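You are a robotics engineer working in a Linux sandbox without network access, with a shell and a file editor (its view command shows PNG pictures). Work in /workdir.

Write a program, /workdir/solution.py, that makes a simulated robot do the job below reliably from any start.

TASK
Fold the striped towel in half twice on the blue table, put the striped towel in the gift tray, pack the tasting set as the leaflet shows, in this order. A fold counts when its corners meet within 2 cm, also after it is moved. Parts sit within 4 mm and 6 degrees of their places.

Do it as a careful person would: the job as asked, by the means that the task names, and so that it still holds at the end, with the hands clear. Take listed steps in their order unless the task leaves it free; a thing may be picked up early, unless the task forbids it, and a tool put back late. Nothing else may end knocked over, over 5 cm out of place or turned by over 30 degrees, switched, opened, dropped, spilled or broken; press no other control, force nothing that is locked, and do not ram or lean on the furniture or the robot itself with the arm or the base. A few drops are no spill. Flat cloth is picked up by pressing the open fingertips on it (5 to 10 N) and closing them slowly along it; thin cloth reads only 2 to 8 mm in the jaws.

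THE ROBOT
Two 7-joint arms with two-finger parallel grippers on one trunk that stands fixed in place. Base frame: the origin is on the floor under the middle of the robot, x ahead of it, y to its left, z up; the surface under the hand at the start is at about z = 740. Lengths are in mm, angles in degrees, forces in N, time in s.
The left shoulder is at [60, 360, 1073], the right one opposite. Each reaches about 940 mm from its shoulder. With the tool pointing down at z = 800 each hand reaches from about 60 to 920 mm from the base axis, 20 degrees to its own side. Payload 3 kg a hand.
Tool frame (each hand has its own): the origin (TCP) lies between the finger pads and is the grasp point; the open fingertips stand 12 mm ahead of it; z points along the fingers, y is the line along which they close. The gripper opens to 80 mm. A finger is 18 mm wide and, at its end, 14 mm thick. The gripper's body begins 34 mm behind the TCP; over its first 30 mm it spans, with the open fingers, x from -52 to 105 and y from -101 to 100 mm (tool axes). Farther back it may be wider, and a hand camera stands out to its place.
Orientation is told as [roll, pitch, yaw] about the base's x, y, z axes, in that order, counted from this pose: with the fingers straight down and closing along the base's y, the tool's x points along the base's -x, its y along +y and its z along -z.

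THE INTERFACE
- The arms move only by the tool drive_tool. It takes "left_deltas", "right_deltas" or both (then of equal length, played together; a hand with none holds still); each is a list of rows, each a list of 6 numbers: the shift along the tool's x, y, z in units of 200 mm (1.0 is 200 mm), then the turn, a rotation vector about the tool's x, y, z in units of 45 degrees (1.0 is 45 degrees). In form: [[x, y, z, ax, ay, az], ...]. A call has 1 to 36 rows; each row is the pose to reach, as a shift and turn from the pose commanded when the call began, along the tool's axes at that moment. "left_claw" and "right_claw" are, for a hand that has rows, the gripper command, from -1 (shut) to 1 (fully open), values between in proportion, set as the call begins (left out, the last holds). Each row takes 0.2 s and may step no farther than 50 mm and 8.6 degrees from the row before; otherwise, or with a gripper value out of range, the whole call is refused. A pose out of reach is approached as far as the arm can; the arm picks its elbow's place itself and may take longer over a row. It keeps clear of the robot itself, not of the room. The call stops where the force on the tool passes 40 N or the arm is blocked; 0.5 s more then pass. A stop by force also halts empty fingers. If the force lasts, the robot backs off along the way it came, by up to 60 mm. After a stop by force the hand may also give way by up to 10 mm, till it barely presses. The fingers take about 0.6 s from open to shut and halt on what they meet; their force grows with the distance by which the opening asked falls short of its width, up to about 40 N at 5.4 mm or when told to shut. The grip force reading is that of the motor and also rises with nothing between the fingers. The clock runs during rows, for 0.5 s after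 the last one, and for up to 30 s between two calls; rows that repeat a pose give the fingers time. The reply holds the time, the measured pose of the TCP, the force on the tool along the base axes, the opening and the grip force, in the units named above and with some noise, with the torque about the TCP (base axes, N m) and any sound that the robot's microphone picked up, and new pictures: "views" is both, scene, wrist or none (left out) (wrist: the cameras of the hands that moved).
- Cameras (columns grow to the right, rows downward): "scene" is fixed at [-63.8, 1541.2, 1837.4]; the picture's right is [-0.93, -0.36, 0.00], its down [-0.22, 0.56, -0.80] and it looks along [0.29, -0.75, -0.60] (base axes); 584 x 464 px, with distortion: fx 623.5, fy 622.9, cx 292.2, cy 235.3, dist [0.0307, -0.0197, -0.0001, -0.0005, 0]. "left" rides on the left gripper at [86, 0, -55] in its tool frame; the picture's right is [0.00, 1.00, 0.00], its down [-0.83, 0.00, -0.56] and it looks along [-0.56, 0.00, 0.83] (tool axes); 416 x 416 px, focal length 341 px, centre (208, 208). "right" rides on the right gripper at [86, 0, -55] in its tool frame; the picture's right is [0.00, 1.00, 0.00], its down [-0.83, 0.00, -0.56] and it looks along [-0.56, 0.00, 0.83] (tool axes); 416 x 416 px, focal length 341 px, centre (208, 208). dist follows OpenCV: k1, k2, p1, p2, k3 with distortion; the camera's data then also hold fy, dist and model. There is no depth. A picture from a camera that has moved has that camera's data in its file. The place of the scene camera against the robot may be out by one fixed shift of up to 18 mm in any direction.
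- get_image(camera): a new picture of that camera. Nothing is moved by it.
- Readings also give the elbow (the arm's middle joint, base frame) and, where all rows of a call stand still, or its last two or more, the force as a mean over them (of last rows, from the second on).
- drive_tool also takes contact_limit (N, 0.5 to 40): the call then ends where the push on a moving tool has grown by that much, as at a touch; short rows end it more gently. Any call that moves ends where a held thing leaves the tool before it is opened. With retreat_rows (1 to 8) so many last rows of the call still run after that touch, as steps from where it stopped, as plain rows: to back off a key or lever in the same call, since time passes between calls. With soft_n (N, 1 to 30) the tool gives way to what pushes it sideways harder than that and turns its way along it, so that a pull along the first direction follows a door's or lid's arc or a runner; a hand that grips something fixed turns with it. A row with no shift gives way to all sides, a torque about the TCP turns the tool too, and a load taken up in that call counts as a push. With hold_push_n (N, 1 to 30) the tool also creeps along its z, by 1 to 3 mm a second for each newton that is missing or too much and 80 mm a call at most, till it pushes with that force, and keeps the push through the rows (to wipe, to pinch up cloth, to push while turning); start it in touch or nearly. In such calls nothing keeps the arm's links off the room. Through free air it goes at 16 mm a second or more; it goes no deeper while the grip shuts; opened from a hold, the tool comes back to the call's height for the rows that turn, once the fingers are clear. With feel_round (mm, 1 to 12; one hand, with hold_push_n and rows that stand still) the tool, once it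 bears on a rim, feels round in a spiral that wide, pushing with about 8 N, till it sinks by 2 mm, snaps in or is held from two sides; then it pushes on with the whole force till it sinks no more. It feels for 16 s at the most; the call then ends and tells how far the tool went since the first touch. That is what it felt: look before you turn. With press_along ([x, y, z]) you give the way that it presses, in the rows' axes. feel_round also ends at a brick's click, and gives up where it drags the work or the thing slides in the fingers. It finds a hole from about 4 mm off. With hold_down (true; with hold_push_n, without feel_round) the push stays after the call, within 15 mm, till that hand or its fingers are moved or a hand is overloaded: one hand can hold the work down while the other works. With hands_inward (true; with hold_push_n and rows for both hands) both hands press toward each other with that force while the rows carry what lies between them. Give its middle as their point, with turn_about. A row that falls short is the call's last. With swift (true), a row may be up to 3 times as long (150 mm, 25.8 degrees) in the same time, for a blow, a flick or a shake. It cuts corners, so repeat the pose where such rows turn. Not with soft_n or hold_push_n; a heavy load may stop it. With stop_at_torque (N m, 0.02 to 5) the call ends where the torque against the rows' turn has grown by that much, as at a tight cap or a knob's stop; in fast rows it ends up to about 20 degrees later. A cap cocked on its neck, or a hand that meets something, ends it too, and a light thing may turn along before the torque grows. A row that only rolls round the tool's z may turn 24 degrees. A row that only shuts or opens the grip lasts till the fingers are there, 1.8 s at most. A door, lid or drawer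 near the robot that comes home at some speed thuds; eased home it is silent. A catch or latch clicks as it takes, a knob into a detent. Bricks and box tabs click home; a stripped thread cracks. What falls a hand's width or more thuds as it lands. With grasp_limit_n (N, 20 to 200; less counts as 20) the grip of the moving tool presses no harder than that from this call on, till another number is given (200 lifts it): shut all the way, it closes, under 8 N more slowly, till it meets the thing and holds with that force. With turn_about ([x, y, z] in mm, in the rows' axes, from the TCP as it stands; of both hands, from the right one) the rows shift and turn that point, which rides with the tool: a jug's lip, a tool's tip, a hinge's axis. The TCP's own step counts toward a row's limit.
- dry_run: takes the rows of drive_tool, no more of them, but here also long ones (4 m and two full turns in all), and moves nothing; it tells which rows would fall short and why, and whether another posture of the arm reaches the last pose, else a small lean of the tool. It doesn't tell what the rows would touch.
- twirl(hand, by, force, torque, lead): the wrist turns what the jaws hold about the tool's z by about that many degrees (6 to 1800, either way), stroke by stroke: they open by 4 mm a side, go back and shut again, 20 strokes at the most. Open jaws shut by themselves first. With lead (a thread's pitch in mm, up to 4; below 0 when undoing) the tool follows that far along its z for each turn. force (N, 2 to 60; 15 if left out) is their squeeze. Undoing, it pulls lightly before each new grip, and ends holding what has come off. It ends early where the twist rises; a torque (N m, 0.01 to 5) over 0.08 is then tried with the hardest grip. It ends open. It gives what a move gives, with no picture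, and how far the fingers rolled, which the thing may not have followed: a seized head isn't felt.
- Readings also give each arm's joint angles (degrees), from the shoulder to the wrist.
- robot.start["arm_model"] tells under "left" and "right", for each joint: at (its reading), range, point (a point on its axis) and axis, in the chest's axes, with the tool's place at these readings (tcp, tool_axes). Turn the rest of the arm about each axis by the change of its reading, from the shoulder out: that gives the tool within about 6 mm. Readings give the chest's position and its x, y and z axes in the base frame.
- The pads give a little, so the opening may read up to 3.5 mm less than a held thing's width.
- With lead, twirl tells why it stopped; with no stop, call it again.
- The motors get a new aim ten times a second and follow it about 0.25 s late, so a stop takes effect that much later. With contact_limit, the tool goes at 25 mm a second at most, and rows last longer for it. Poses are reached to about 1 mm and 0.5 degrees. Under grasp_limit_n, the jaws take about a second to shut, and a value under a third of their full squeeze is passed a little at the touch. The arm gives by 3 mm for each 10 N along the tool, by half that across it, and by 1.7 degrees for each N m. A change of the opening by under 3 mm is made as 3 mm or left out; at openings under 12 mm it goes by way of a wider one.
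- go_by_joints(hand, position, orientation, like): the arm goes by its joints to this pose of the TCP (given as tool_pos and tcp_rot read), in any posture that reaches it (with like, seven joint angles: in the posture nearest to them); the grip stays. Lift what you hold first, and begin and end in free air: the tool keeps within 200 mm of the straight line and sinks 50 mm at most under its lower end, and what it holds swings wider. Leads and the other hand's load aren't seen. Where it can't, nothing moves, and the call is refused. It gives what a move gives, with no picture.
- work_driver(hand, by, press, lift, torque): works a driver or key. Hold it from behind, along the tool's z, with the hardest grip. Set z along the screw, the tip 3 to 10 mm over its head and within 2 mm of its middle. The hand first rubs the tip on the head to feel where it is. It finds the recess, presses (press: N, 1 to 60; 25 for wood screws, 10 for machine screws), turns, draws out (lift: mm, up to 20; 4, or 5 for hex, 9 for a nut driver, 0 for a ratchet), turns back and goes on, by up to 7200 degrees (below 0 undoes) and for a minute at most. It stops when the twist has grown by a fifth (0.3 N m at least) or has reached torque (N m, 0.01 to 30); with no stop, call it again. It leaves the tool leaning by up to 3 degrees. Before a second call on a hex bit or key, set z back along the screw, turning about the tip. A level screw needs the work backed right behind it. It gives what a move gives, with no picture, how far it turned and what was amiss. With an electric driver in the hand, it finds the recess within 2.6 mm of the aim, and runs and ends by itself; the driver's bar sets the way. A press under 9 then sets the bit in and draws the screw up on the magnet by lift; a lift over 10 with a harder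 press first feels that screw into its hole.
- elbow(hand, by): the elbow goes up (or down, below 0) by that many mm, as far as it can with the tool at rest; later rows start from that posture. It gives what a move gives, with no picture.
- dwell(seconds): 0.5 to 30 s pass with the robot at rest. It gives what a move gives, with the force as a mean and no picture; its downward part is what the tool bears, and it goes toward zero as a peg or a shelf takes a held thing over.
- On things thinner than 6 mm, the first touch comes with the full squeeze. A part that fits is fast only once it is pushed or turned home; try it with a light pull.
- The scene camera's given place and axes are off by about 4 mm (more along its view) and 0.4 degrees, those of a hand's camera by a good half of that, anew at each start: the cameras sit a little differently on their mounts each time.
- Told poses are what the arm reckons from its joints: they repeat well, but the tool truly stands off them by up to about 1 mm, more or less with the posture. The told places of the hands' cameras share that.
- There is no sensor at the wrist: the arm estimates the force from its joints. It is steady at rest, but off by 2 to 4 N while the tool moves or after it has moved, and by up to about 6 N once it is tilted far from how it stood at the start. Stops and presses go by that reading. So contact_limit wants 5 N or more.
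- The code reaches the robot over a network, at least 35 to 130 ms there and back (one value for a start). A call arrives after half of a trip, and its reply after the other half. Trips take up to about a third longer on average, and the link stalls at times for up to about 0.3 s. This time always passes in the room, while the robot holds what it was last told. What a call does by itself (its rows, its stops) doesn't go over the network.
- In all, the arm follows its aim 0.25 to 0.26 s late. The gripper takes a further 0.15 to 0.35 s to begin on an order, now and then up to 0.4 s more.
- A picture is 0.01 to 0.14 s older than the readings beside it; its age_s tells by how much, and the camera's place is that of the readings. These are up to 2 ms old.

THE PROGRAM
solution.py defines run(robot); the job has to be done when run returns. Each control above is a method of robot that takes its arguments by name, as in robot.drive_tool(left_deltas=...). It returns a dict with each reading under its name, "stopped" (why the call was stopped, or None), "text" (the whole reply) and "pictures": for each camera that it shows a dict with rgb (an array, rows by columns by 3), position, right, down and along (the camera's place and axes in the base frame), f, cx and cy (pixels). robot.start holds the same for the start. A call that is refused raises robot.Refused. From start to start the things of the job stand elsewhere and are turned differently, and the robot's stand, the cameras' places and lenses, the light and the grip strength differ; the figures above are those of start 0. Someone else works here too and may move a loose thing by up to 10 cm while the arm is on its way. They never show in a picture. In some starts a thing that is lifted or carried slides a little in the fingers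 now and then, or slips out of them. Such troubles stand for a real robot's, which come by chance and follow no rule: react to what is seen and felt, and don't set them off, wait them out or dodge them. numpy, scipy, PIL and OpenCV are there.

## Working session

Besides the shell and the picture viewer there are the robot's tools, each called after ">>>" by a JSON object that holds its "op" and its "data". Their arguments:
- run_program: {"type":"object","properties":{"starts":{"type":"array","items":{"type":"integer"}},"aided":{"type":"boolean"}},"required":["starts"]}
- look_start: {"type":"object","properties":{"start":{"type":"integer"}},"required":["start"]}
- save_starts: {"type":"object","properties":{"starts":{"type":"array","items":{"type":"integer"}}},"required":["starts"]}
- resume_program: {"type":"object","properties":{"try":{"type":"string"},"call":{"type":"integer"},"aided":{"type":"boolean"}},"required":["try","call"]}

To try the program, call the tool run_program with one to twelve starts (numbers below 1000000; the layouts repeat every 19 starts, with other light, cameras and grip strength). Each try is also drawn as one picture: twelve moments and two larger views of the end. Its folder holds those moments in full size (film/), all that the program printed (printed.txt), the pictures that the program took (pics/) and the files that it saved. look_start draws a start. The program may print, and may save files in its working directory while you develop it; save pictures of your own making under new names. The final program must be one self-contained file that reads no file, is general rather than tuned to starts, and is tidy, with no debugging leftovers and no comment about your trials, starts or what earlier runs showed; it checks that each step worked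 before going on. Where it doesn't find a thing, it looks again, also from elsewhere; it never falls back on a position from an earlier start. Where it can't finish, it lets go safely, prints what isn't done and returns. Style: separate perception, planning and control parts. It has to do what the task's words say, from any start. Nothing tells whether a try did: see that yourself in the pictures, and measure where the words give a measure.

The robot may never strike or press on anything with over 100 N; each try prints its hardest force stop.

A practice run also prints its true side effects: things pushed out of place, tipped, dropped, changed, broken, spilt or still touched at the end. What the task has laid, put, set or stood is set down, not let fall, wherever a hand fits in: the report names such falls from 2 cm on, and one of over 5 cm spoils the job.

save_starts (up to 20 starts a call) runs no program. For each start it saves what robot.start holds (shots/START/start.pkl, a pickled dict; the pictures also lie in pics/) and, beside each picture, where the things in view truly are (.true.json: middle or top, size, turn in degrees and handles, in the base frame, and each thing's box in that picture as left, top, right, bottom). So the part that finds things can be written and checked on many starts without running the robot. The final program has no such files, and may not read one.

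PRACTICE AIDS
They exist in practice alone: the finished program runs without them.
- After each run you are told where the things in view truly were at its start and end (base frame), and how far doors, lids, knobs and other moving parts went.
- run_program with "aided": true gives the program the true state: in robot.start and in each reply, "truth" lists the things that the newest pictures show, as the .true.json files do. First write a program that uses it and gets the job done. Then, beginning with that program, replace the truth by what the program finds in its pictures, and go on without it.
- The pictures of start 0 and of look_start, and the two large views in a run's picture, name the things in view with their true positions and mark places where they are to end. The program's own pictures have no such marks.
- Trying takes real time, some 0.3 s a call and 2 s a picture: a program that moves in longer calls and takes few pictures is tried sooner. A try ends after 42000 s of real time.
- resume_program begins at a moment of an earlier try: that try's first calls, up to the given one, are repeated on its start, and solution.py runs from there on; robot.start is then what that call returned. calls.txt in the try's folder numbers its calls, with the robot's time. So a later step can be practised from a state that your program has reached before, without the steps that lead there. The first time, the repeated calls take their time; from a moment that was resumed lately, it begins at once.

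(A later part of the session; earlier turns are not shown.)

View /workdir/tmp/scenes6.png

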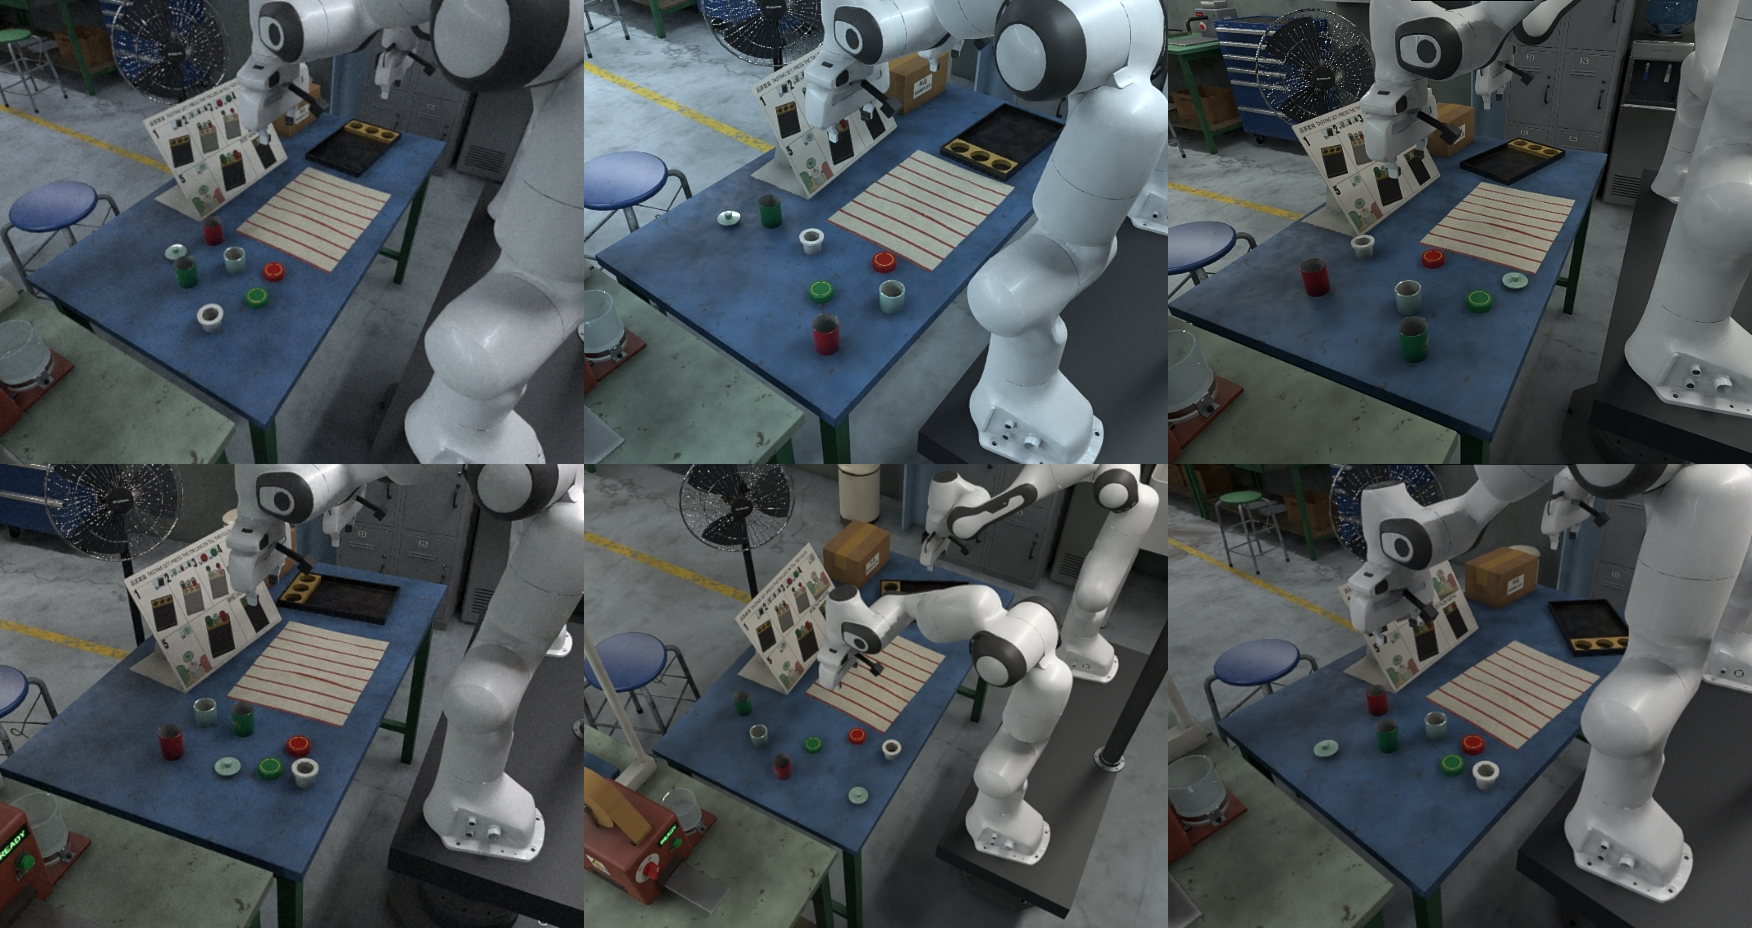

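View /workdir/tmp/scenes12.png

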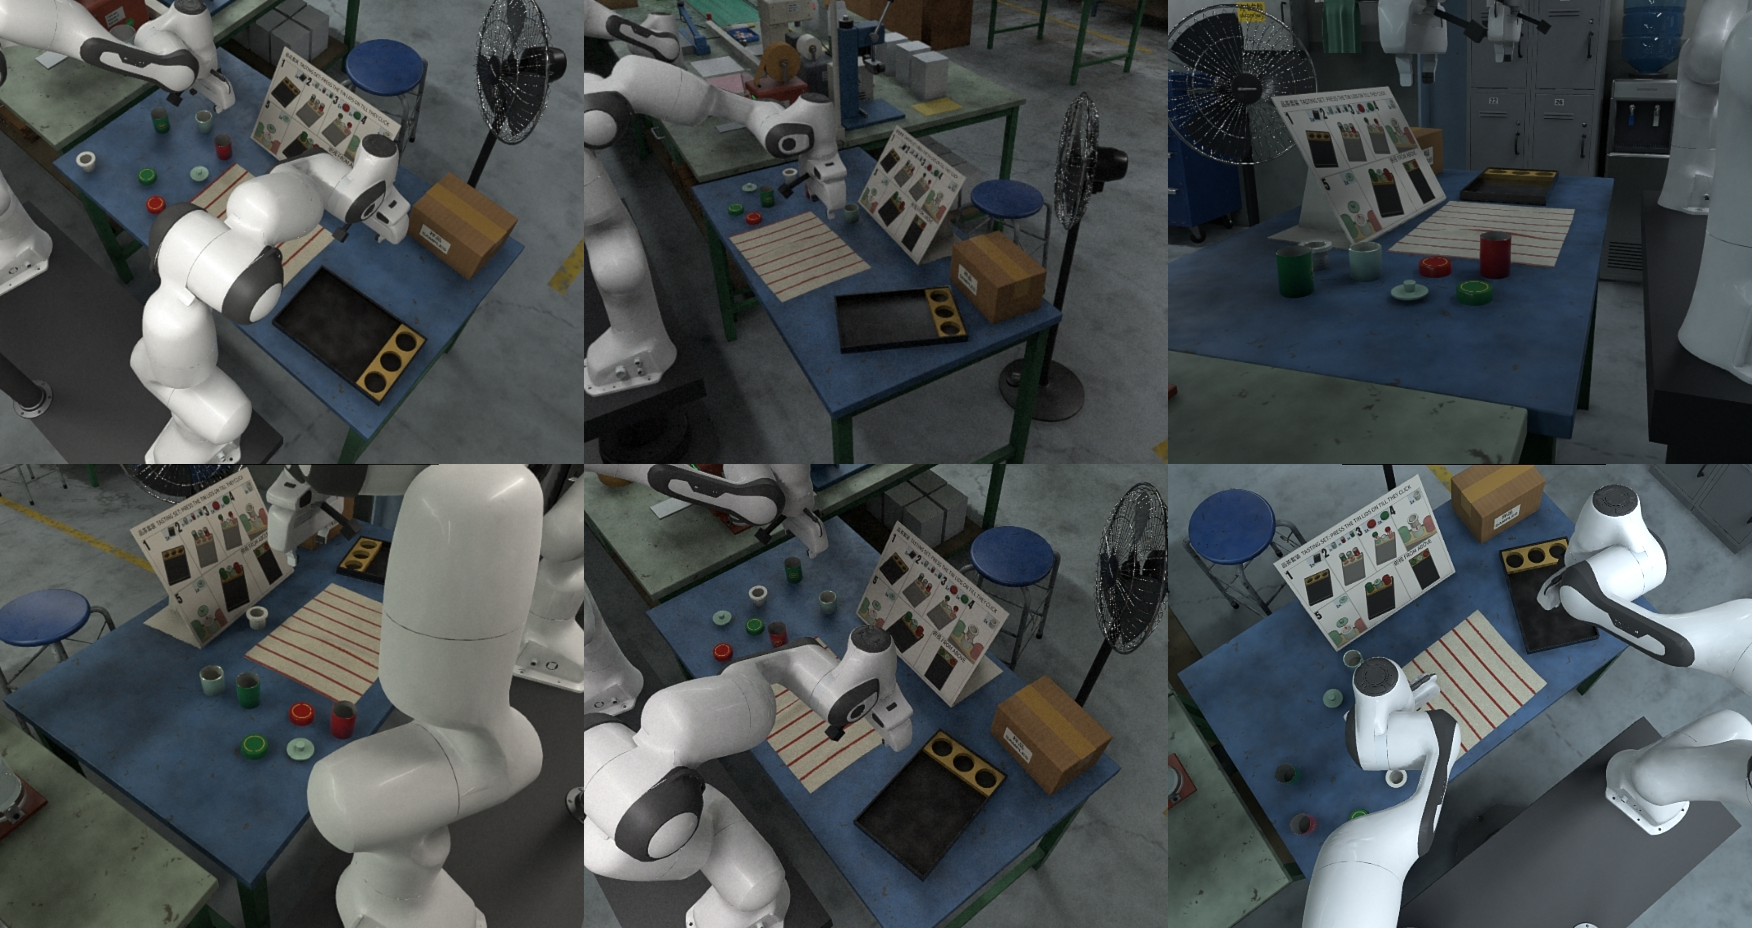

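```bash
mkdir -p /workdir/dev && cd /workdir && cat > dev/base0.py <<'E'
import numpy as np, pickle, cv2
from scipy.spatial.transform import Rotation as Rot
R0=np.diag([-1.,1.,-1.])
def rpy(r,p,y): return Rot.from_euler('xyz',[r,p,y],degrees=True).as_matrix()@R0
class Bot:
    def __init__(s,robot):
        s.r=robot; s.last=robot.start; s.cmd={}; s.n=0; s.truth=robot.start.get('truth')
        for h in('left','right'): s.sync(h)
    def meas(s,h): return np.array(s.last[h+'_tool_pos'],float),rpy(*s.last[h+'_tcp_rot'])
    def sync(s,h): s.cmd[h]=s.meas(h)
    def path(s,h,wps,n=None,step=40,ang=7):
        p,R=s.cmd[h]; out=[]
        for i,(q,Q) in enumerate(wps):
            q=np.array(q,float); Q=R if Q is None else Q
            rv=Rot.from_matrix(R.T@Q).as_rotvec()
            k=n[i] if n else max(1,int(np.ceil(max(np.linalg.norm(q-p)/step,np.degrees(np.linalg.norm(rv))/ang))))
            for j in range(1,k+1): out.append((p+(q-p)*j/k,R@Rot.from_rotvec(rv*j/k).as_matrix()))
            p,R=q,Q
        return out
    def rows(s,h,poses):
        p,R=s.cmd[h]
        return [list(map(float,np.r_[R.T@(q-p)/200,Rot.from_matrix(R.T@Q).as_rotvec()/(np.pi/4)])) for q,Q in poses]
    def play(s,P,claw=None,verbose=False,**kw):
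        n=max(len(v) for v in P.values())
        P={h:v+[v[-1]]*(n-len(v)) for h,v in P.items()}
        for i in range(0,n,36):
            a={h+'_deltas':s.rows(h,v[i:i+36]) for h,v in P.items()}
            if claw: a.update({h+'_claw':float(c) for h,c in claw.items()})
            k=dict(kw)
            if i+36<n: k.pop('views',None)
            s.last=s.r.drive_tool(**a,**k)
            if s.last.get('truth') is not None: s.truth=s.last['truth']
            if verbose: print(s.last['text'])
            for h,v in P.items(): s.cmd[h]=v[min(i+35,n-1)]
            if s.last['stopped'] or 'hold_push_n' in kw:
                if s.last['stopped']: print('STOPPED',s.last['stopped'])
                for h in P: s.sync(h)
                if s.last['stopped']: break
        return s.last
    def go(s,step=40,ang=7,claw=None,hold=0,**kw):
        P={}
        for h in('left','right'):
            if h in kw:
                w=kw.pop(h); w=w if isinstance(w,list) else [w]
                P[h]=s.path(h,w,step=step,ang=ang); P[h]+=[P[h][-1]]*hold
        return s.play(P,claw=claw,**kw)
    def pic(s,c,name=None):
        r=s.r.get_image(camera=c)
        if r.get('truth') is not None: s.truth=r['truth']
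        p=r['pictures'][c]
        if name: pickle.dump(dict(p,truth=r.get('truth')),open(name+'.pkl','wb'))
        return p
    def say(s,tag=''):
        l=s.last
        print(tag,'t',l['time'],*[f"| {h[0]} {l[h+'_tool_pos']} {l[h+'_tcp_rot']} F{l[h+'_wrist_force']} gap {l[h+'_finger_gap']} gf {l[h+'_finger_force']}" for h in('left','right')])
def things(t):
    return t['things'] if isinstance(t,dict) else t
def find(t,name,key='centre'):
    return [o for o in things(t) if o['name']==name and key in o]
E
cat > dev/e1.py <<'E'
def run(robot):
    b=Bot(robot)
    print(type(robot.start['truth']))
    tw=find(b.truth,'striped towel')[0]
    lf=find(b.truth,'leaflet')
    c=np.array(lf[0]['centre']) if lf else np.array(tw['centre'])+[350,0,130]
    b.go(right=([450,c[1]-450,1050],rpy(0,0,0)),verbose=True)
    def camto(target,d,pitch):
        R=rpy(0,pitch,0); al=R@np.array([-.56,0,.83])
        return (np.array(target)-al*d-R@np.array([86,0,-55]),R)
    f=c+[-35,0,0]
    b.go(left=camto(f+[0,0,-20],420,-25),verbose=True)
    r=robot.get_image(camera='left'); print(r.keys(), r['text'])
    b.pic('left','l0')
    k=1
    for dz,dx in((50,25),(-75,-30)):
        for dy in(110,-110) if dz>0 else (-110,110):
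            b.go(left=camto(f+[dx,dy,dz],230,-20)); b.say(); b.pic('left',f'l{k}'); k+=1
    print(robot.dry_run(left_deltas=[[0,-3,0,0,0,0]]))
E
cat dev/base0.py dev/e1.py > solution.py
```

```text
(no output)
```

>>> {"op": "run_program", "data": {"starts": [0], "aided": true}}

```text
start 0: the program ran to its end; ended at 14 s after 13 calls; force stops 0; side effects: none; picture: runs/002_start0/film.png
truly, at the start (base frame, mm): striped towel middle [460.0, 10.0, 741.0], its own corners [[311.0, 206.0, 741.0], [313.0, -188.0, 742.0], [610.0, -187.0, 741.0], [608.0, 208.0, 741.0]], 98% lying open; blue table top [590.0, 10.0, 740.0], turned -90.0 degrees; gift tray top [540.0, -321.0, 745.0], turned 102.0 degrees; gift tray middle [506.0, -328.0, 752.0], turned 102.0 degrees; tea caddy middle [565.0, 345.0, 772.0], turned -120.0 degrees; tea caddy middle [402.0, 289.0, 772.0], turned -98.0 degrees; tasting cup middle [651.0, 464.0, 765.0], turned -124.0 degrees; cup infuser middle [612.0, 256.0, 760.0], turned 102.0 degrees; cup lid middle [485.0, 499.0, 752.0], turned 132.0 degrees; caddy lid middle [407.0, 363.0, 749.0], turned -93.0 degrees; caddy lid middle [309.0, 261.0, 749.0], turned -114.0 degrees; samples carton middle [825.0, -430.0, 805.0], turned -93.0 degrees; leaflet middle [809.0, 57.0, 873.0], turned -92.0 degrees
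truly, at the end (base frame, mm): striped towel middle [460.0, 10.0, 741.0], its own corners [[311.0, 206.0, 741.0], [313.0, -188.0, 742.0], [610.0, -187.0, 741.0], [608.0, 208.0, 741.0]], 98% lying open; blue table top [590.0, 10.0, 740.0], turned -90.0 degrees; gift tray top [540.0, -321.0, 745.0], turned 102.0 degrees; gift tray middle [506.0, -328.0, 752.0], turned 102.0 degrees; tea caddy middle [565.0, 345.0, 772.0], turned -120.0 degrees; tea caddy middle [402.0, 289.0, 772.0], turned -98.0 degrees; tasting cup middle [651.0, 464.0, 765.0], turned -124.0 degrees; cup infuser middle [612.0, 256.0, 760.0], turned 102.0 degrees; cup lid middle [485.0, 499.0, 752.0], turned 132.0 degrees; caddy lid middle [407.0, 363.0, 749.0], turned -93.0 degrees; caddy lid middle [309.0, 261.0, 749.0], turned -114.0 degrees; leaflet middle [809.0, 57.0, 873.0], turned -92.0 degrees; samples carton middle [825.0, -430.0, 805.0], turned -93.0 degrees
, -392.9, 1050.5] [0.0, -0.1, 0.0] F[-1.0, 0.2, 0.7] gap 80.0 gf 0.1
 t 13.4 | l [657.4, 167.4, 911.3] [-0.3, -20.1, -0.1] F[-0.5, -0.5, 0.3] gap 80.0 gf 0.1 | r [449.5, -393.0, 1050.2] [0.0, -0.1, 0.0] F[-0.4, 0.1, 1.0] gap 80.0 gf 0.1
{'stopped': None, 'text': 'left hand would fall short: row 1 (row 1: the arm is stretched; short by 184.0 mm and 0.0 degrees; no clear posture reaches the last pose from here)', 'left hand would fall short': 'row 1 (row 1: the arm is stretched; short by 184.0 mm and 0.0 degrees; no clear posture reaches the last pose from here)', 'truth': [{'name': 'striped towel', 'centre': [460.0, 10.0, 741.0], 'corners': [[311.0, 206.0, 741.0], [313.0, -188.0, 742.0], [610.0, -187.0, 741.0], [608.0, 208.0, 741.0]], 'top_z': 749.0, 'own_corners': [[311.0, 206.0, 741.0], [313.0, -188.0, 742.0], [610.0, -187.0, 741.0],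 [608.0, 208.0, 741.0]], 'lies_open': 0.98}, {'name': 'blue table', 'top': [590.0, 10.0, 740.0], 'size': [1180.0, 680.0], 'yaw': -90.0}, {'name': 'gift tray', 'top': [540.0, -321.0, 745.0], 'size': [198.0, 252.0], 'yaw': 102.0}, {'name': 'gift tray', 'centre': [506.0, -328.0, 752.0], 'size': [208.0, 330.0, 24.0], 'yaw': 102.0, 'tilt': 0, 'foot_top_z': [740.0, 764.0]}, {'name': 'tea caddy', 'centre': [565.0, 345.0, 772.0], 'size': [50.0, 50.0, 64.0], 'yaw': -120.0, 'tilt': 0, 'foot_top_z': [740.0, 804.0]}, {'name': 'tea caddy', 'centre': [402.0, 289.0, 772.0], 'size': [50.0, 50.0, 64.0], 'yaw': -98.0, 'tilt': 0, 'foot_top_z': [740.0, 804.0]}, {'name': 'tasting cup', 'centre': [651.0, 464.0, 765.0], 'size': [51.0, 51.0, 50.0], 'yaw': -124.0, 'tilt': 0, 'foot_top_z': [740.0, 790.0]}, {'name': 'cup infuser', 'centre': [612.0, 256.0, 760.0], 'size': [54.0, 54.0, 40.0], 'yaw': 102.0, 'tilt': 0, 'foot_top_z': [740.0, 780.0]}, {'name': 'cup lid', 'centre': [485.0, 499.0, 752.0], 'size': [54.0, 54.0, 25.0], 'yaw': 132.0, 'tilt': 0, 'foot_top_z': [740.0, 765.0]}, {'name': 'caddy lid', 'centre': [407.0, 363.0, 749.0], 'size': [54.0, 54.0, 18.0], 'yaw': -93.0, 'tilt': 0, 'foot_top_z': [740.0, 758.0]}, {'name': 'caddy lid', 'centre': [309.0, 261.0, 749.0], 'size': [54.0, 54.0, 18.0], 'yaw': -114.0, 'tilt': 0, 'foot_top_z': [740.0, 758.0]}, {'name': 'leaflet', 'centre': [809.0, 57.0, 873.0], 'size': [420.0, 193.0, 265.0], 'yaw': -92.0, 'tilt': 0, 'foot_top_z': [740.0, 1005.0]}, {'name': 'samples carton', 'centre': [825.0, -430.0, 805.0], 'size': [220.0, 160.0, 130.0], 'yaw': -93.0, 'tilt': 0, 'foot_top_z': [740.0, 870.0]}], 'pictures': {}}
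```

```bash
cd /workdir && ls -R runs/002_start0 | head -60; cat runs/002_start0/printed.txt | cut -c1-300 | head -70; cat runs/002_start0/calls.txt | cut -c1-200; python3 -c "
import pickle,cv2,numpy as np
import glob
d='runs/002_start0/'
f=lambda k: pickle.load(open(glob.glob(d+'**/l%d.pkl'%k,recursive=True)[0],'rb'))['rgb'][::-1,::-1,::-1]
ims=[cv2.resize(f(k),None,fx=2,fy=2,interpolation=cv2.INTER_CUBIC) for k in (1,2,4,3)]
cv2.imwrite('tmp/a.png',np.vstack([np.hstack(ims[:2]),np.hstack(ims[2:])]))
"
```

```text
runs/002_start0:
calls.txt
film
film.png
l0.pkl
l1.pkl
l2.pkl
l3.pkl
l4.pkl
pics
printed.txt
solution.py

runs/002_start0/film:
00_0s.png
01_0s.png
02_7s.png
03_7s.png
04_7s.png
05_7s.png
06_13s.png
07_13s.png
08_13s.png
09_13s.png
10_14s.png
11_14s.png

runs/002_start0/pics:
000_left.json
000_left.png
000_right.json
000_right.png
000_scene.json
000_scene.png
003_left.json
003_left.png
004_left.json
004_left.png
007_left.json
007_left.png
009_left.json
009_left.png
011_left.json
011_left.png
014_left.json
014_left.png
<class 'list'>
time: 2.1
left_tool_pos: [571.1, 301.4, 1047.6]
left_tcp_rot: [0.0, 0.0, 0.1]
left_wrist_force: [-0.7, 1.3, 0.7]
left_moment: [-0.07, -0.06, 0.04]
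left_finger_gap: 80.0
left_finger_force: 0.0
left_joint angles: [3.9, -4.1, 2.6, 127.1, 0.3, 57.1, 6.4]
left_elbow: [119.1, 352.0, 1393.9]
right_tool_pos: [449.6, -393.2, 1050.0]
right_tcp_rot: [-0.1, 0.0, 0.0]
right_wrist_force: [-0.5, 0.9, 0.8]
right_moment: [-0.05, 0.05, -0.04]
right_finger_gap: 80.0
right_finger_force: 0.0
right_joint angles: [0.7, -26.2, -5.3, 148.5, -2.9, 57.7, -2.5]
right_elbow: [-6.0, -367.9, 1393.0]
right joints allow a turn about the tool's z of: [170.0, -250.0]
chest position: [0.0, -0.1, 1073.0]
chest axes: [[1.0, -0.0002, 0.0001], [0.0002, 1.0, 0.0001], [-0.0001, -0.0001, 1.0]]
time: 4.0
left_tool_pos: [514.0, 56.6, 1056.8]
left_tcp_rot: [0.0, -25.1, 0.1]
left_wrist_force: [-0.8, 1.2, -0.9]
left_moment: [-0.13, -0.07, 0.14]
left_finger_gap: 80.0
left_finger_force: 0.1
left_joint angles: [11.6, -7.7, 23.9, 135.7, -21.4, 32.5, 52.2]
left_elbow: [85.1, 320.9, 1396.1]
right_tool_pos: [449.8, -392.7, 1050.9]
right_tcp_rot: [0.0, -0.1, 0.0]
right_wrist_force: [-0.2, 0.7, 0.3]
right_moment: [0.01, 0.02, -0.04]
right_finger_gap: 80.0
right_finger_force: 0.0
right_joint angles: [0.7, -26.3, -5.3, 148.5, -2.8, 57.7, -2.5]
right_elbow: [-6.1, -368.9, 1392.9]
left joints allow a turn about the tool's z of: [260.0, -70.0]
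chest position: [0.0, 0.3, 1073.0]
chest axes: [[1.0, 0.0, 0.0001], [0.0, 1.0, -0.0003], [-0.0001, 0.0003, 1.0]]
dict_keys(['stopped', 'text', 'taken', 'truth', 'pictures']) taken
 t 6.7 | l [712.1, 166.4, 1036.5] [-0.2, -20.1, 0.3] F[-0.6, 1.9, -0.4] gap 80.0 gf 0.0 | r [449.6, -392.9, 1050.4] [0.0, -0.1, 0.0] F[-0.4, 0.9, 1.4] gap 80.0 gf 0.1
 t 9.3 | l [712.8, -52.1, 1036.3] [-0.1, -20.0, -0.1] F[-1.4, 0.7, -1.3] gap 80.0 gf 0.0 | r [449.7, -392.9, 1050.5] [0.0, -0.1, 0.0] F[-0.4, 0.8, 1.1] gap 80.0 gf 0.1
 t 11.5 | l [657.3, -53.6, 911.1] [-0.1, -19.9, -0.1] F[-1.5, 0.4, -1.5] gap 80.0 gf 0.1 | r [449.7, -392.9, 1050.5] [0.0, -0.1, 0.0] F[-1.0, 0.2, 0.7] gap 80.0 gf 0.1
 t 13.4 | l [657.4, 167.4, 911.3] [-0.3, -20.1, -0.1] F[-0.5, -0.5, 0.3] gap 80.0 gf 0.1 | r [449.5, -393.0, 1050.2] [0.0, -0.1, 0.0] F[-0.4, 0.1, 1.0] gap 80.0 gf 0.1
{'stopped': None, 'text': 'left hand would fall short: row 1 (row 1: the arm is stretched; short by 184.0 mm and 0.0 degrees; no clear posture reaches the last pose from here)', 'left hand would fall short': 'row 1 (row 1: the arm is stretched; short by 184.0 mm and 0.0 degrees; no clear posture rea
1 2.1 s drive_tool
2 4.0 s drive_tool
3 4.1 s get_image
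4 4.2 s get_image
5 6.7 s drive_tool
6 6.8 s get_image
7 9.3 s drive_tool
8 9.4 s get_image
9 11.5 s drive_tool
10 11.6 s get_image
11 13.4 s drive_tool
12 13.4 s get_image
13 13.5 s dry_run
```

View /workdir/tmp/a.png

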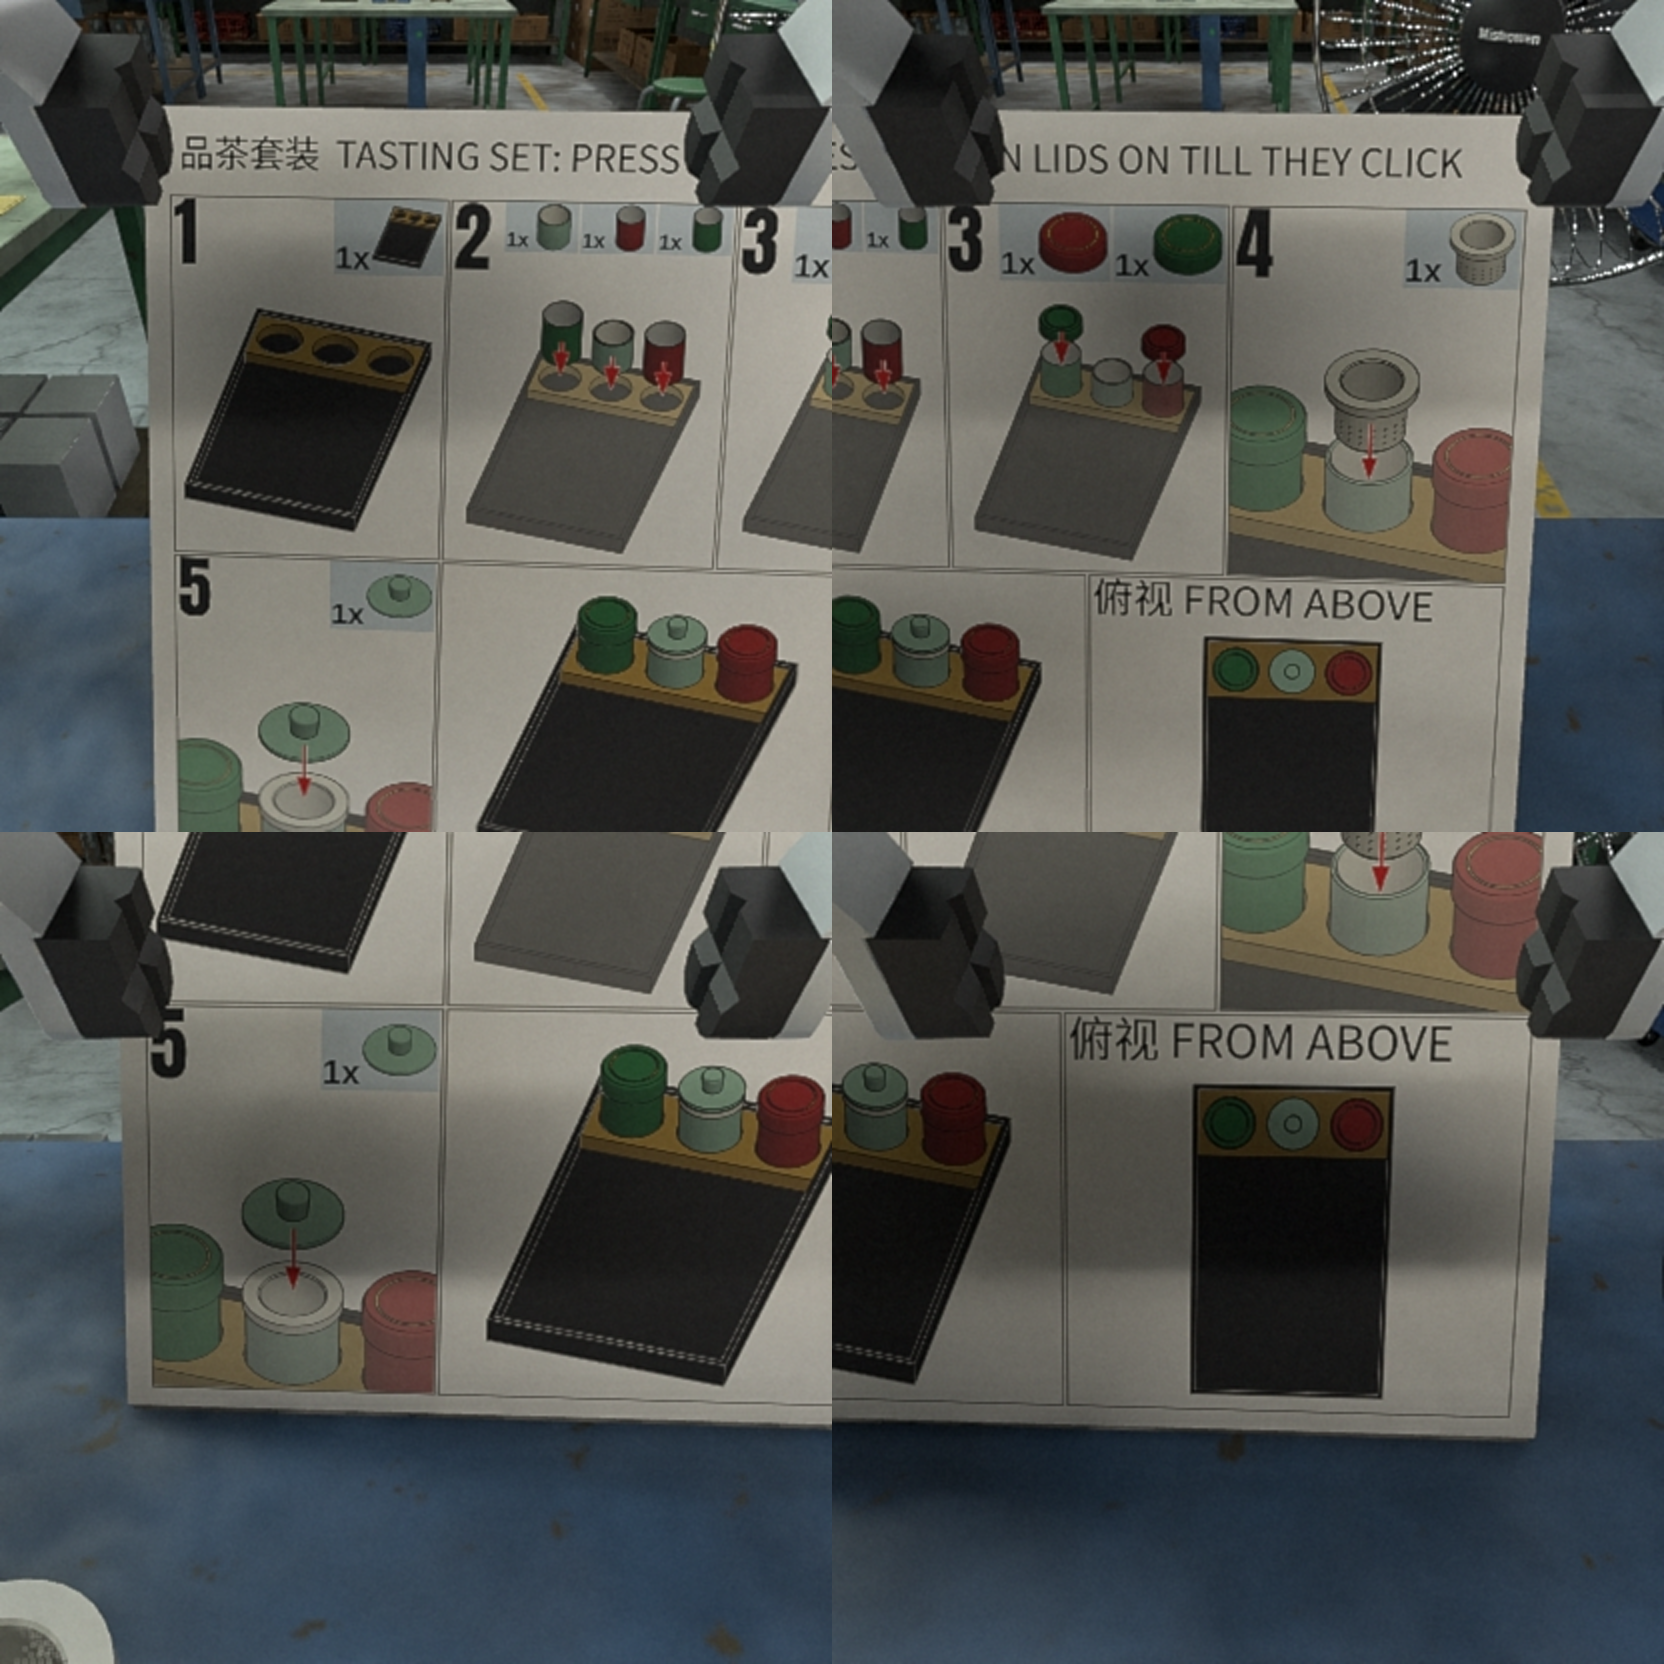

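```bash
cd /workdir && cat >> dev/base0.py <<'E'
CAMP=np.array([86,0,-55.]); CAMA=np.array([-.5615,0,.8275])
def lookat(target,d,yaw,pitch,roll=0):
    R=rpy(roll,pitch,yaw)
    return (np.array(target,float)-R@CAMA*d-R@CAMP,R)
def op(mm): return mm/40-1
def towel(b):
    t=find(b.truth,'striped towel')
    return t[0] if t else None
def tw(b,tag=''):
    t=towel(b); print(tag,'TOWEL',t and (np.array(t['own_corners']).astype(int).tolist(),t['top_z'],t['lies_open']))
E
cat > dev/mont.py <<'E'
import sys,glob,cv2,numpy as np,os
# usage: mont.py run pattern cols scale [flip] [range]
run=sorted(glob.glob('/workdir/runs/'+sys.argv[1]+'*'))[0]
fs=sorted(glob.glob(run+'/pics/'+sys.argv[2]+'.png'))
cols=int(sys.argv[3]); sc=float(sys.argv[4])
if len(sys.argv)>5: fs=eval('fs['+sys.argv[5]+']')
ims=[]
for f in fs:
    im=cv2.imread(f)
    if 'scene' not in f: im=im[::-1,::-1].copy()
    im=cv2.resize(im,(int(416*sc),int(416*sc)),interpolation=cv2.INTER_AREA if sc<1 else cv2.INTER_CUBIC)
    g=np.clip(110/ max(im.mean(),1),1,2.0); im=np.clip(im*g,0,255).astype(np.uint8)
    cv2.putText(im,os.path.basename(f)[:-4],(3,14),0,0.5,(0,255,255),1); ims.append(im)
while len(ims)%cols: ims.append(np.zeros_like(ims[0]))
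cv2.imwrite('/workdir/tmp/a.png',np.vstack([np.hstack(ims[i:i+cols]) for i in range(0,len(ims),cols)]))
print(len(fs))
E
cat > dev/e2.py <<'E'
def run(robot):
    b=Bot(robot)
    C=np.array(towel(b)['own_corners'])
    # right hand pinches the near edge; closing along x
    g=np.array([C[1][0]+12,-120,752.])
    R=rpy(0,0,90)
    obs=lookat(g+[0,0,15],230,-90,-38)
    print(obs[0])
    b.go(left=[(obs[0]+[0,100,150],obs[1])],right=(g+[0,0,150],R),claw={'right':op(50)})
    b.go(left=obs,right=(g+[0,0,12],R)); b.say()
    b.pic('left'); b.pic('right')
    b.go(right=(g+[0,0,12],R),hold=8,hold_push_n=7,verbose=True); b.pic('left'); tw(b)
    for w in (35,20,0):
        b.go(right=b.cmd['right'],hold=4,hold_push_n=7,claw={'right':op(w)}); b.say(w); b.pic('left'); tw(b)
    p=b.cmd['right'][0]
    b.go(right=(p+[0,0,30],R),step=10); b.say(); b.pic('left'); tw(b)
    b.go(right=(p+[30,0,80],R),step=20); b.say(); b.pic('left'); b.pic('right'); tw(b)
    b.go(right=(p+[120,0,60],R),step=20); b.say(); b.pic('left'); tw(b)
    b.go(right=(p+[150,0,6],R),step=20); b.say(); b.pic('left'); tw(b)
    b.go(right=b.cmd['right'],hold=4,claw={'right':op(30)}); b.say(); b.pic('left'); tw(b)
    b.go(right=(p+[150,0,100],R),step=20); b.say(); b.pic('left'); b.pic('right'); tw(b)
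E
cat dev/base0.py dev/e2.py > solution.py
```

```text
(no output)
```

>>> {"op": "run_program", "data": {"starts": [0], "aided": true}}

```text
start 0: the program ran to its end; ended at 28 s after 26 calls; force stops 0; side effects: none; picture: runs/003_start0/film.png
truly, at the start (base frame, mm): striped towel middle [460.0, 10.0, 741.0], its own corners [[311.0, 206.0, 741.0], [313.0, -188.0, 742.0], [610.0, -187.0, 741.0], [608.0, 208.0, 741.0]], 98% lying open; blue table top [590.0, 10.0, 740.0], turned -90.0 degrees; gift tray top [540.0, -321.0, 745.0], turned 102.0 degrees; gift tray middle [506.0, -328.0, 752.0], turned 102.0 degrees; tea caddy middle [565.0, 345.0, 772.0], turned -120.0 degrees; tea caddy middle [402.0, 289.0, 772.0], turned -98.0 degrees; tasting cup middle [651.0, 464.0, 765.0], turned -124.0 degrees; cup infuser middle [612.0, 256.0, 760.0], turned 102.0 degrees; cup lid middle [485.0, 499.0, 752.0], turned 132.0 degrees; caddy lid middle [407.0, 363.0, 749.0], turned -93.0 degrees; caddy lid middle [309.0, 261.0, 749.0], turned -114.0 degrees; samples carton middle [825.0, -430.0, 805.0], turned -93.0 degrees; leaflet middle [809.0, 57.0, 873.0], turned -92.0 degrees
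truly, at the end (base frame, mm): striped towel middle [469.0, -6.0, 744.0], its own corners [[300.0, 144.0, 741.0], [456.0, -182.0, 753.0], [593.0, -202.0, 741.0], [592.0, 197.0, 741.0]], 75% lying open; blue table top [590.0, 10.0, 740.0], turned -90.0 degrees; gift tray top [540.0, -321.0, 745.0], turned 102.0 degrees; gift tray middle [506.0, -328.0, 752.0], turned 102.0 degrees; tea caddy middle [565.0, 345.0, 772.0], turned -120.0 degrees; tea caddy middle [402.0, 289.0, 772.0], turned -98.0 degrees; tasting cup middle [651.0, 464.0, 765.0], turned -124.0 degrees; cup infuser middle [612.0, 256.0, 760.0], turned 102.0 degrees; cup lid middle [485.0, 499.0, 752.0], turned 132.0 degrees; caddy lid middle [407.0, 363.0, 749.0], turned -93.0 degrees; caddy lid middle [309.0, 261.0, 749.0], turned -114.0 degrees; leaflet middle [809.0, 57.0, 873.0], turned -92.0 degrees

chest axes: [[1.0, 0.0, 0.0], [0.0, 1.0, 0.0], [0.0, 0.0, 1.0]]
 TOWEL ([[311, 206, 741], [313, -188, 742], [610, -187, 741], [608, 208, 741]], 749.0, 0.98)
35 t 9.7 | l [324.6, -2.8, 846.9] [-0.1, -37.9, -89.9] F[-1.2, -2.0, -0.1] gap 80.0 gf 0.0 | r [325.4, -120.4, 753.1] [-0.1, 0.0, 90.1] F[-2.6, 0.0, 5.9] gap 34.8 gf 0.0
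 TOWEL ([[311, 206, 741], [314, -188, 742], [610, -187, 741], [608, 208, 741]], 749.0, 0.98)
20 t 11.7 | l [324.6, -2.9, 846.9] [-0.1, -37.9, -89.9] F[-1.3, -2.0, 0.0] gap 80.0 gf 0.1 | r [325.1, -120.2, 753.0] [-0.4, -0.1, 90.2] F[-0.8, -0.7, 6.8] gap 20.0 gf 0.3
 TOWEL ([[311, 209, 741], [305, -183, 742], [600, -194, 741], [608, 204, 741]], 753.0, 1.0)
0 t 18.2 | l [324.5, -2.8, 846.9] [-0.1, -37.9, -89.9] F[-1.3, -2.0, -0.1] gap 80.0 gf 0.1 | r [325.1, -120.1, 753.1] [-0.3, 0.0, 90.2] F[0.1, -1.1, 7.3] gap 2.6 gf 9.9
 TOWEL ([[308, 209, 741], [296, -177, 741], [591, -199, 741], [606, 199, 741]], 755.0, 0.98)
 t 19.4 | l [324.7, -2.9, 846.9] [-0.1, -37.9, -89.9] F[-1.2, -2.0, -0.1] gap 80.0 gf 0.0 | r [325.9, -121.1, 781.9] [0.2, 0.2, 89.7] F[0.5, -0.4, 0.1] gap 2.6 gf 9.5
 TOWEL ([[304, 206, 741], [298, -174, 763], [589, -201, 741], [602, 197, 741]], 784.0, 0.96)
 t 20.7 | l [324.6, -2.9, 846.9] [-0.1, -37.9, -89.9] F[-1.2, -1.7, 0.0] gap 80.0 gf 0.1 | r [355.2, -120.5, 831.7] [0.3, 0.1, 89.8] F[1.8, -1.7, 0.0] gap 2.6 gf 9.7
 TOWEL ([[294, 187, 741], [323, -173, 817], [591, -202, 741], [593, 197, 741]], 834.0, 0.9)
 t 22.4 | l [324.5, -2.9, 847.0] [-0.1, -37.9, -89.9] F[-0.4, -1.4, 0.3] gap 80.0 gf 0.0 | r [445.3, -121.1, 811.1] [0.4, 0.1, 89.8] F[0.1, 1.2, 0.9] gap 2.6 gf 9.6
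 TOWEL ([[297, 155, 741], [413, -174, 795], [593, -202, 741], [592, 197, 741]], 813.0, 0.77)
 t 23.8 | l [324.5, -2.9, 847.0] [-0.1, -37.9, -89.9] F[-0.1, -1.2, 0.3] gap 80.0 gf 0.1 | r [474.8, -121.1, 756.7] [0.3, 0.1, 89.8] F[0.5, 1.0, -0.4] gap 2.6 gf 9.1
 TOWEL ([[300, 143, 741], [455, -183, 744], [593, -202, 741], [592, 197, 741]], 771.0, 0.75)
 t 25.9 | l [324.6, -2.9, 846.9] [-0.1, -37.9, -89.9] F[0.0, -1.2, 0.3] gap 80.0 gf 0.0 | r [474.8, -121.2, 756.7] [0.3, 0.1, 89.8] F[0.6, 0.9, -0.5] gap 29.6 gf 0.0
 TOWEL ([[300, 144, 741], [456, -182, 753], [593, -202, 741], [592, 197, 741]], 772.0, 0.75)
 t 27.5 | l [324.7, -2.8, 846.8] [-0.1, -37.9, -89.9] F[-0.1, -0.9, 0.0] gap 80.0 gf 0.1 | r [474.8, -121.2, 850.5] [0.3, 0.1, 89.8] F[0.3, 1.3, 0.0] gap 29.6 gf 0.1
 TOWEL ([[300, 144, 741], [456, -182, 753], [593, -202, 741], [592, 197, 741]], 772.0, 0.75)
```

```bash
cd /workdir; cat runs/003*/printed.txt | cut -c1-260; python3 dev/mont.py 003 '*[tf]' 4 1 2:
```

```text
[325.          -2.68688689 847.07484088]
 t 5.1 | l [324.6, -2.9, 847.0] [-0.1, -37.9, -89.9] F[-1.1, -1.7, 0.0] gap 80.0 gf 0.1 | r [324.5, -120.5, 764.0] [0.1, 0.0, 90.2] F[-1.7, 0.6, 1.0] gap 49.9 gf 0.1
time: 7.6
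left_tool_pos: [324.6, -2.9, 846.9]
left_tcp_rot: [-0.1, -37.9, -89.9]
left_wrist_force: [-1.3, -2.0, -0.1]
left_mean force: [-1.28, -1.99, -0.05]
left_moment: [0.31, -0.19, 0.23]
left_finger_gap: 80.0
left_finger_force: 0.0
left_joint angles: [74.8, 9.4, -20.7, 147.9, 111.1, 25.6, -140.7]
left_elbow: [121.9, 244.0, 1372.0]
right_tool_pos: [325.4, -120.2, 755.6]
right_tcp_rot: [0.1, 0.0, 90.2]
right_wrist_force: [-2.0, 0.1, 2.1]
right_mean force: [-1.87, 0.15, 2.07]
right_moment: [0.11, -0.18, 0.12]
right_finger_gap: 49.9
right_finger_force: 0.0
right_joint angles: [35.8, 19.1, 1.6, 159.5, -19.1, 1.6, -33.7]
right_elbow: [205.9, -252.2, 1345.0]
right joints allow a turn about the tool's z of: [220.0, -210.0]
chest position: [0.1, 0.0, 1073.0]
chest axes: [[1.0, 0.0, 0.0], [0.0, 1.0, 0.0], [0.0, 0.0, 1.0]]
 TOWEL ([[311, 206, 741], [313, -188, 742], [610, -187, 741], [608, 208, 741]], 749.0, 0.98)
35 t 9.7 | l [324.6, -2.8, 846.9] [-0.1, -37.9, -89.9] F[-1.2, -2.0, -0.1] gap 80.0 gf 0.0 | r [325.4, -120.4, 753.1] [-0.1, 0.0, 90.1] F[-2.6, 0.0, 5.9] gap 34.8 gf 0.0
 TOWEL ([[311, 206, 741], [314, -188, 742], [610, -187, 741], [608, 208, 741]], 749.0, 0.98)
20 t 11.7 | l [324.6, -2.9, 846.9] [-0.1, -37.9, -89.9] F[-1.3, -2.0, 0.0] gap 80.0 gf 0.1 | r [325.1, -120.2, 753.0] [-0.4, -0.1, 90.2] F[-0.8, -0.7, 6.8] gap 20.0 gf 0.3
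 TOWEL ([[311, 209, 741], [305, -183, 742], [600, -194, 741], [608, 204, 741]], 753.0, 1.0)
0 t 18.2 | l [324.5, -2.8, 846.9] [-0.1, -37.9, -89.9] F[-1.3, -2.0, -0.1] gap 80.0 gf 0.1 | r [325.1, -120.1, 753.1] [-0.3, 0.0, 90.2] F[0.1, -1.1, 7.3] gap 2.6 gf 9.9
 TOWEL ([[308, 209, 741], [296, -177, 741], [591, -199, 741], [606, 199, 741]], 755.0, 0.98)
 t 19.4 | l [324.7, -2.9, 846.9] [-0.1, -37.9, -89.9] F[-1.2, -2.0, -0.1] gap 80.0 gf 0.0 | r [325.9, -121.1, 781.9] [0.2, 0.2, 89.7] F[0.5, -0.4, 0.1] gap 2.6 gf 9.5
 TOWEL ([[304, 206, 741], [298, -174, 763], [589, -201, 741], [602, 197, 741]], 784.0, 0.96)
 t 20.7 | l [324.6, -2.9, 846.9] [-0.1, -37.9, -89.9] F[-1.2, -1.7, 0.0] gap 80.0 gf 0.1 | r [355.2, -120.5, 831.7] [0.3, 0.1, 89.8] F[1.8, -1.7, 0.0] gap 2.6 gf 9.7
 TOWEL ([[294, 187, 741], [323, -173, 817], [591, -202, 741], [593, 197, 741]], 834.0, 0.9)
 t 22.4 | l [324.5, -2.9, 847.0] [-0.1, -37.9, -89.9] F[-0.4, -1.4, 0.3] gap 80.0 gf 0.0 | r [445.3, -121.1, 811.1] [0.4, 0.1, 89.8] F[0.1, 1.2, 0.9] gap 2.6 gf 9.6
 TOWEL ([[297, 155, 741], [413, -174, 795], [593, -202, 741], [592, 197, 741]], 813.0, 0.77)
 t 23.8 | l [324.5, -2.9, 847.0] [-0.1, -37.9, -89.9] F[-0.1, -1.2, 0.3] gap 80.0 gf 0.1 | r [474.8, -121.1, 756.7] [0.3, 0.1, 89.8] F[0.5, 1.0, -0.4] gap 2.6 gf 9.1
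 TOWEL ([[300, 143, 741], [455, -183, 744], [593, -202, 741], [592, 197, 741]], 771.0, 0.75)
 t 25.9 | l [324.6, -2.9, 846.9] [-0.1, -37.9, -89.9] F[0.0, -1.2, 0.3] gap 80.0 gf 0.0 | r [474.8, -121.2, 756.7] [0.3, 0.1, 89.8] F[0.6, 0.9, -0.5] gap 29.6 gf 0.0
 TOWEL ([[300, 144, 741], [456, -182, 753], [593, -202, 741], [592, 197, 741]], 772.0, 0.75)
 t 27.5 | l [324.7, -2.8, 846.8] [-0.1, -37.9, -89.9] F[-0.1, -0.9, 0.0] gap 80.0 gf 0.1 | r [474.8, -121.2, 850.5] [0.3, 0.1, 89.8] F[0.3, 1.3, 0.0] gap 29.6 gf 0.1
 TOWEL ([[300, 144, 741], [456, -182, 753], [593, -202, 741], [592, 197, 741]], 772.0, 0.75)
14
```

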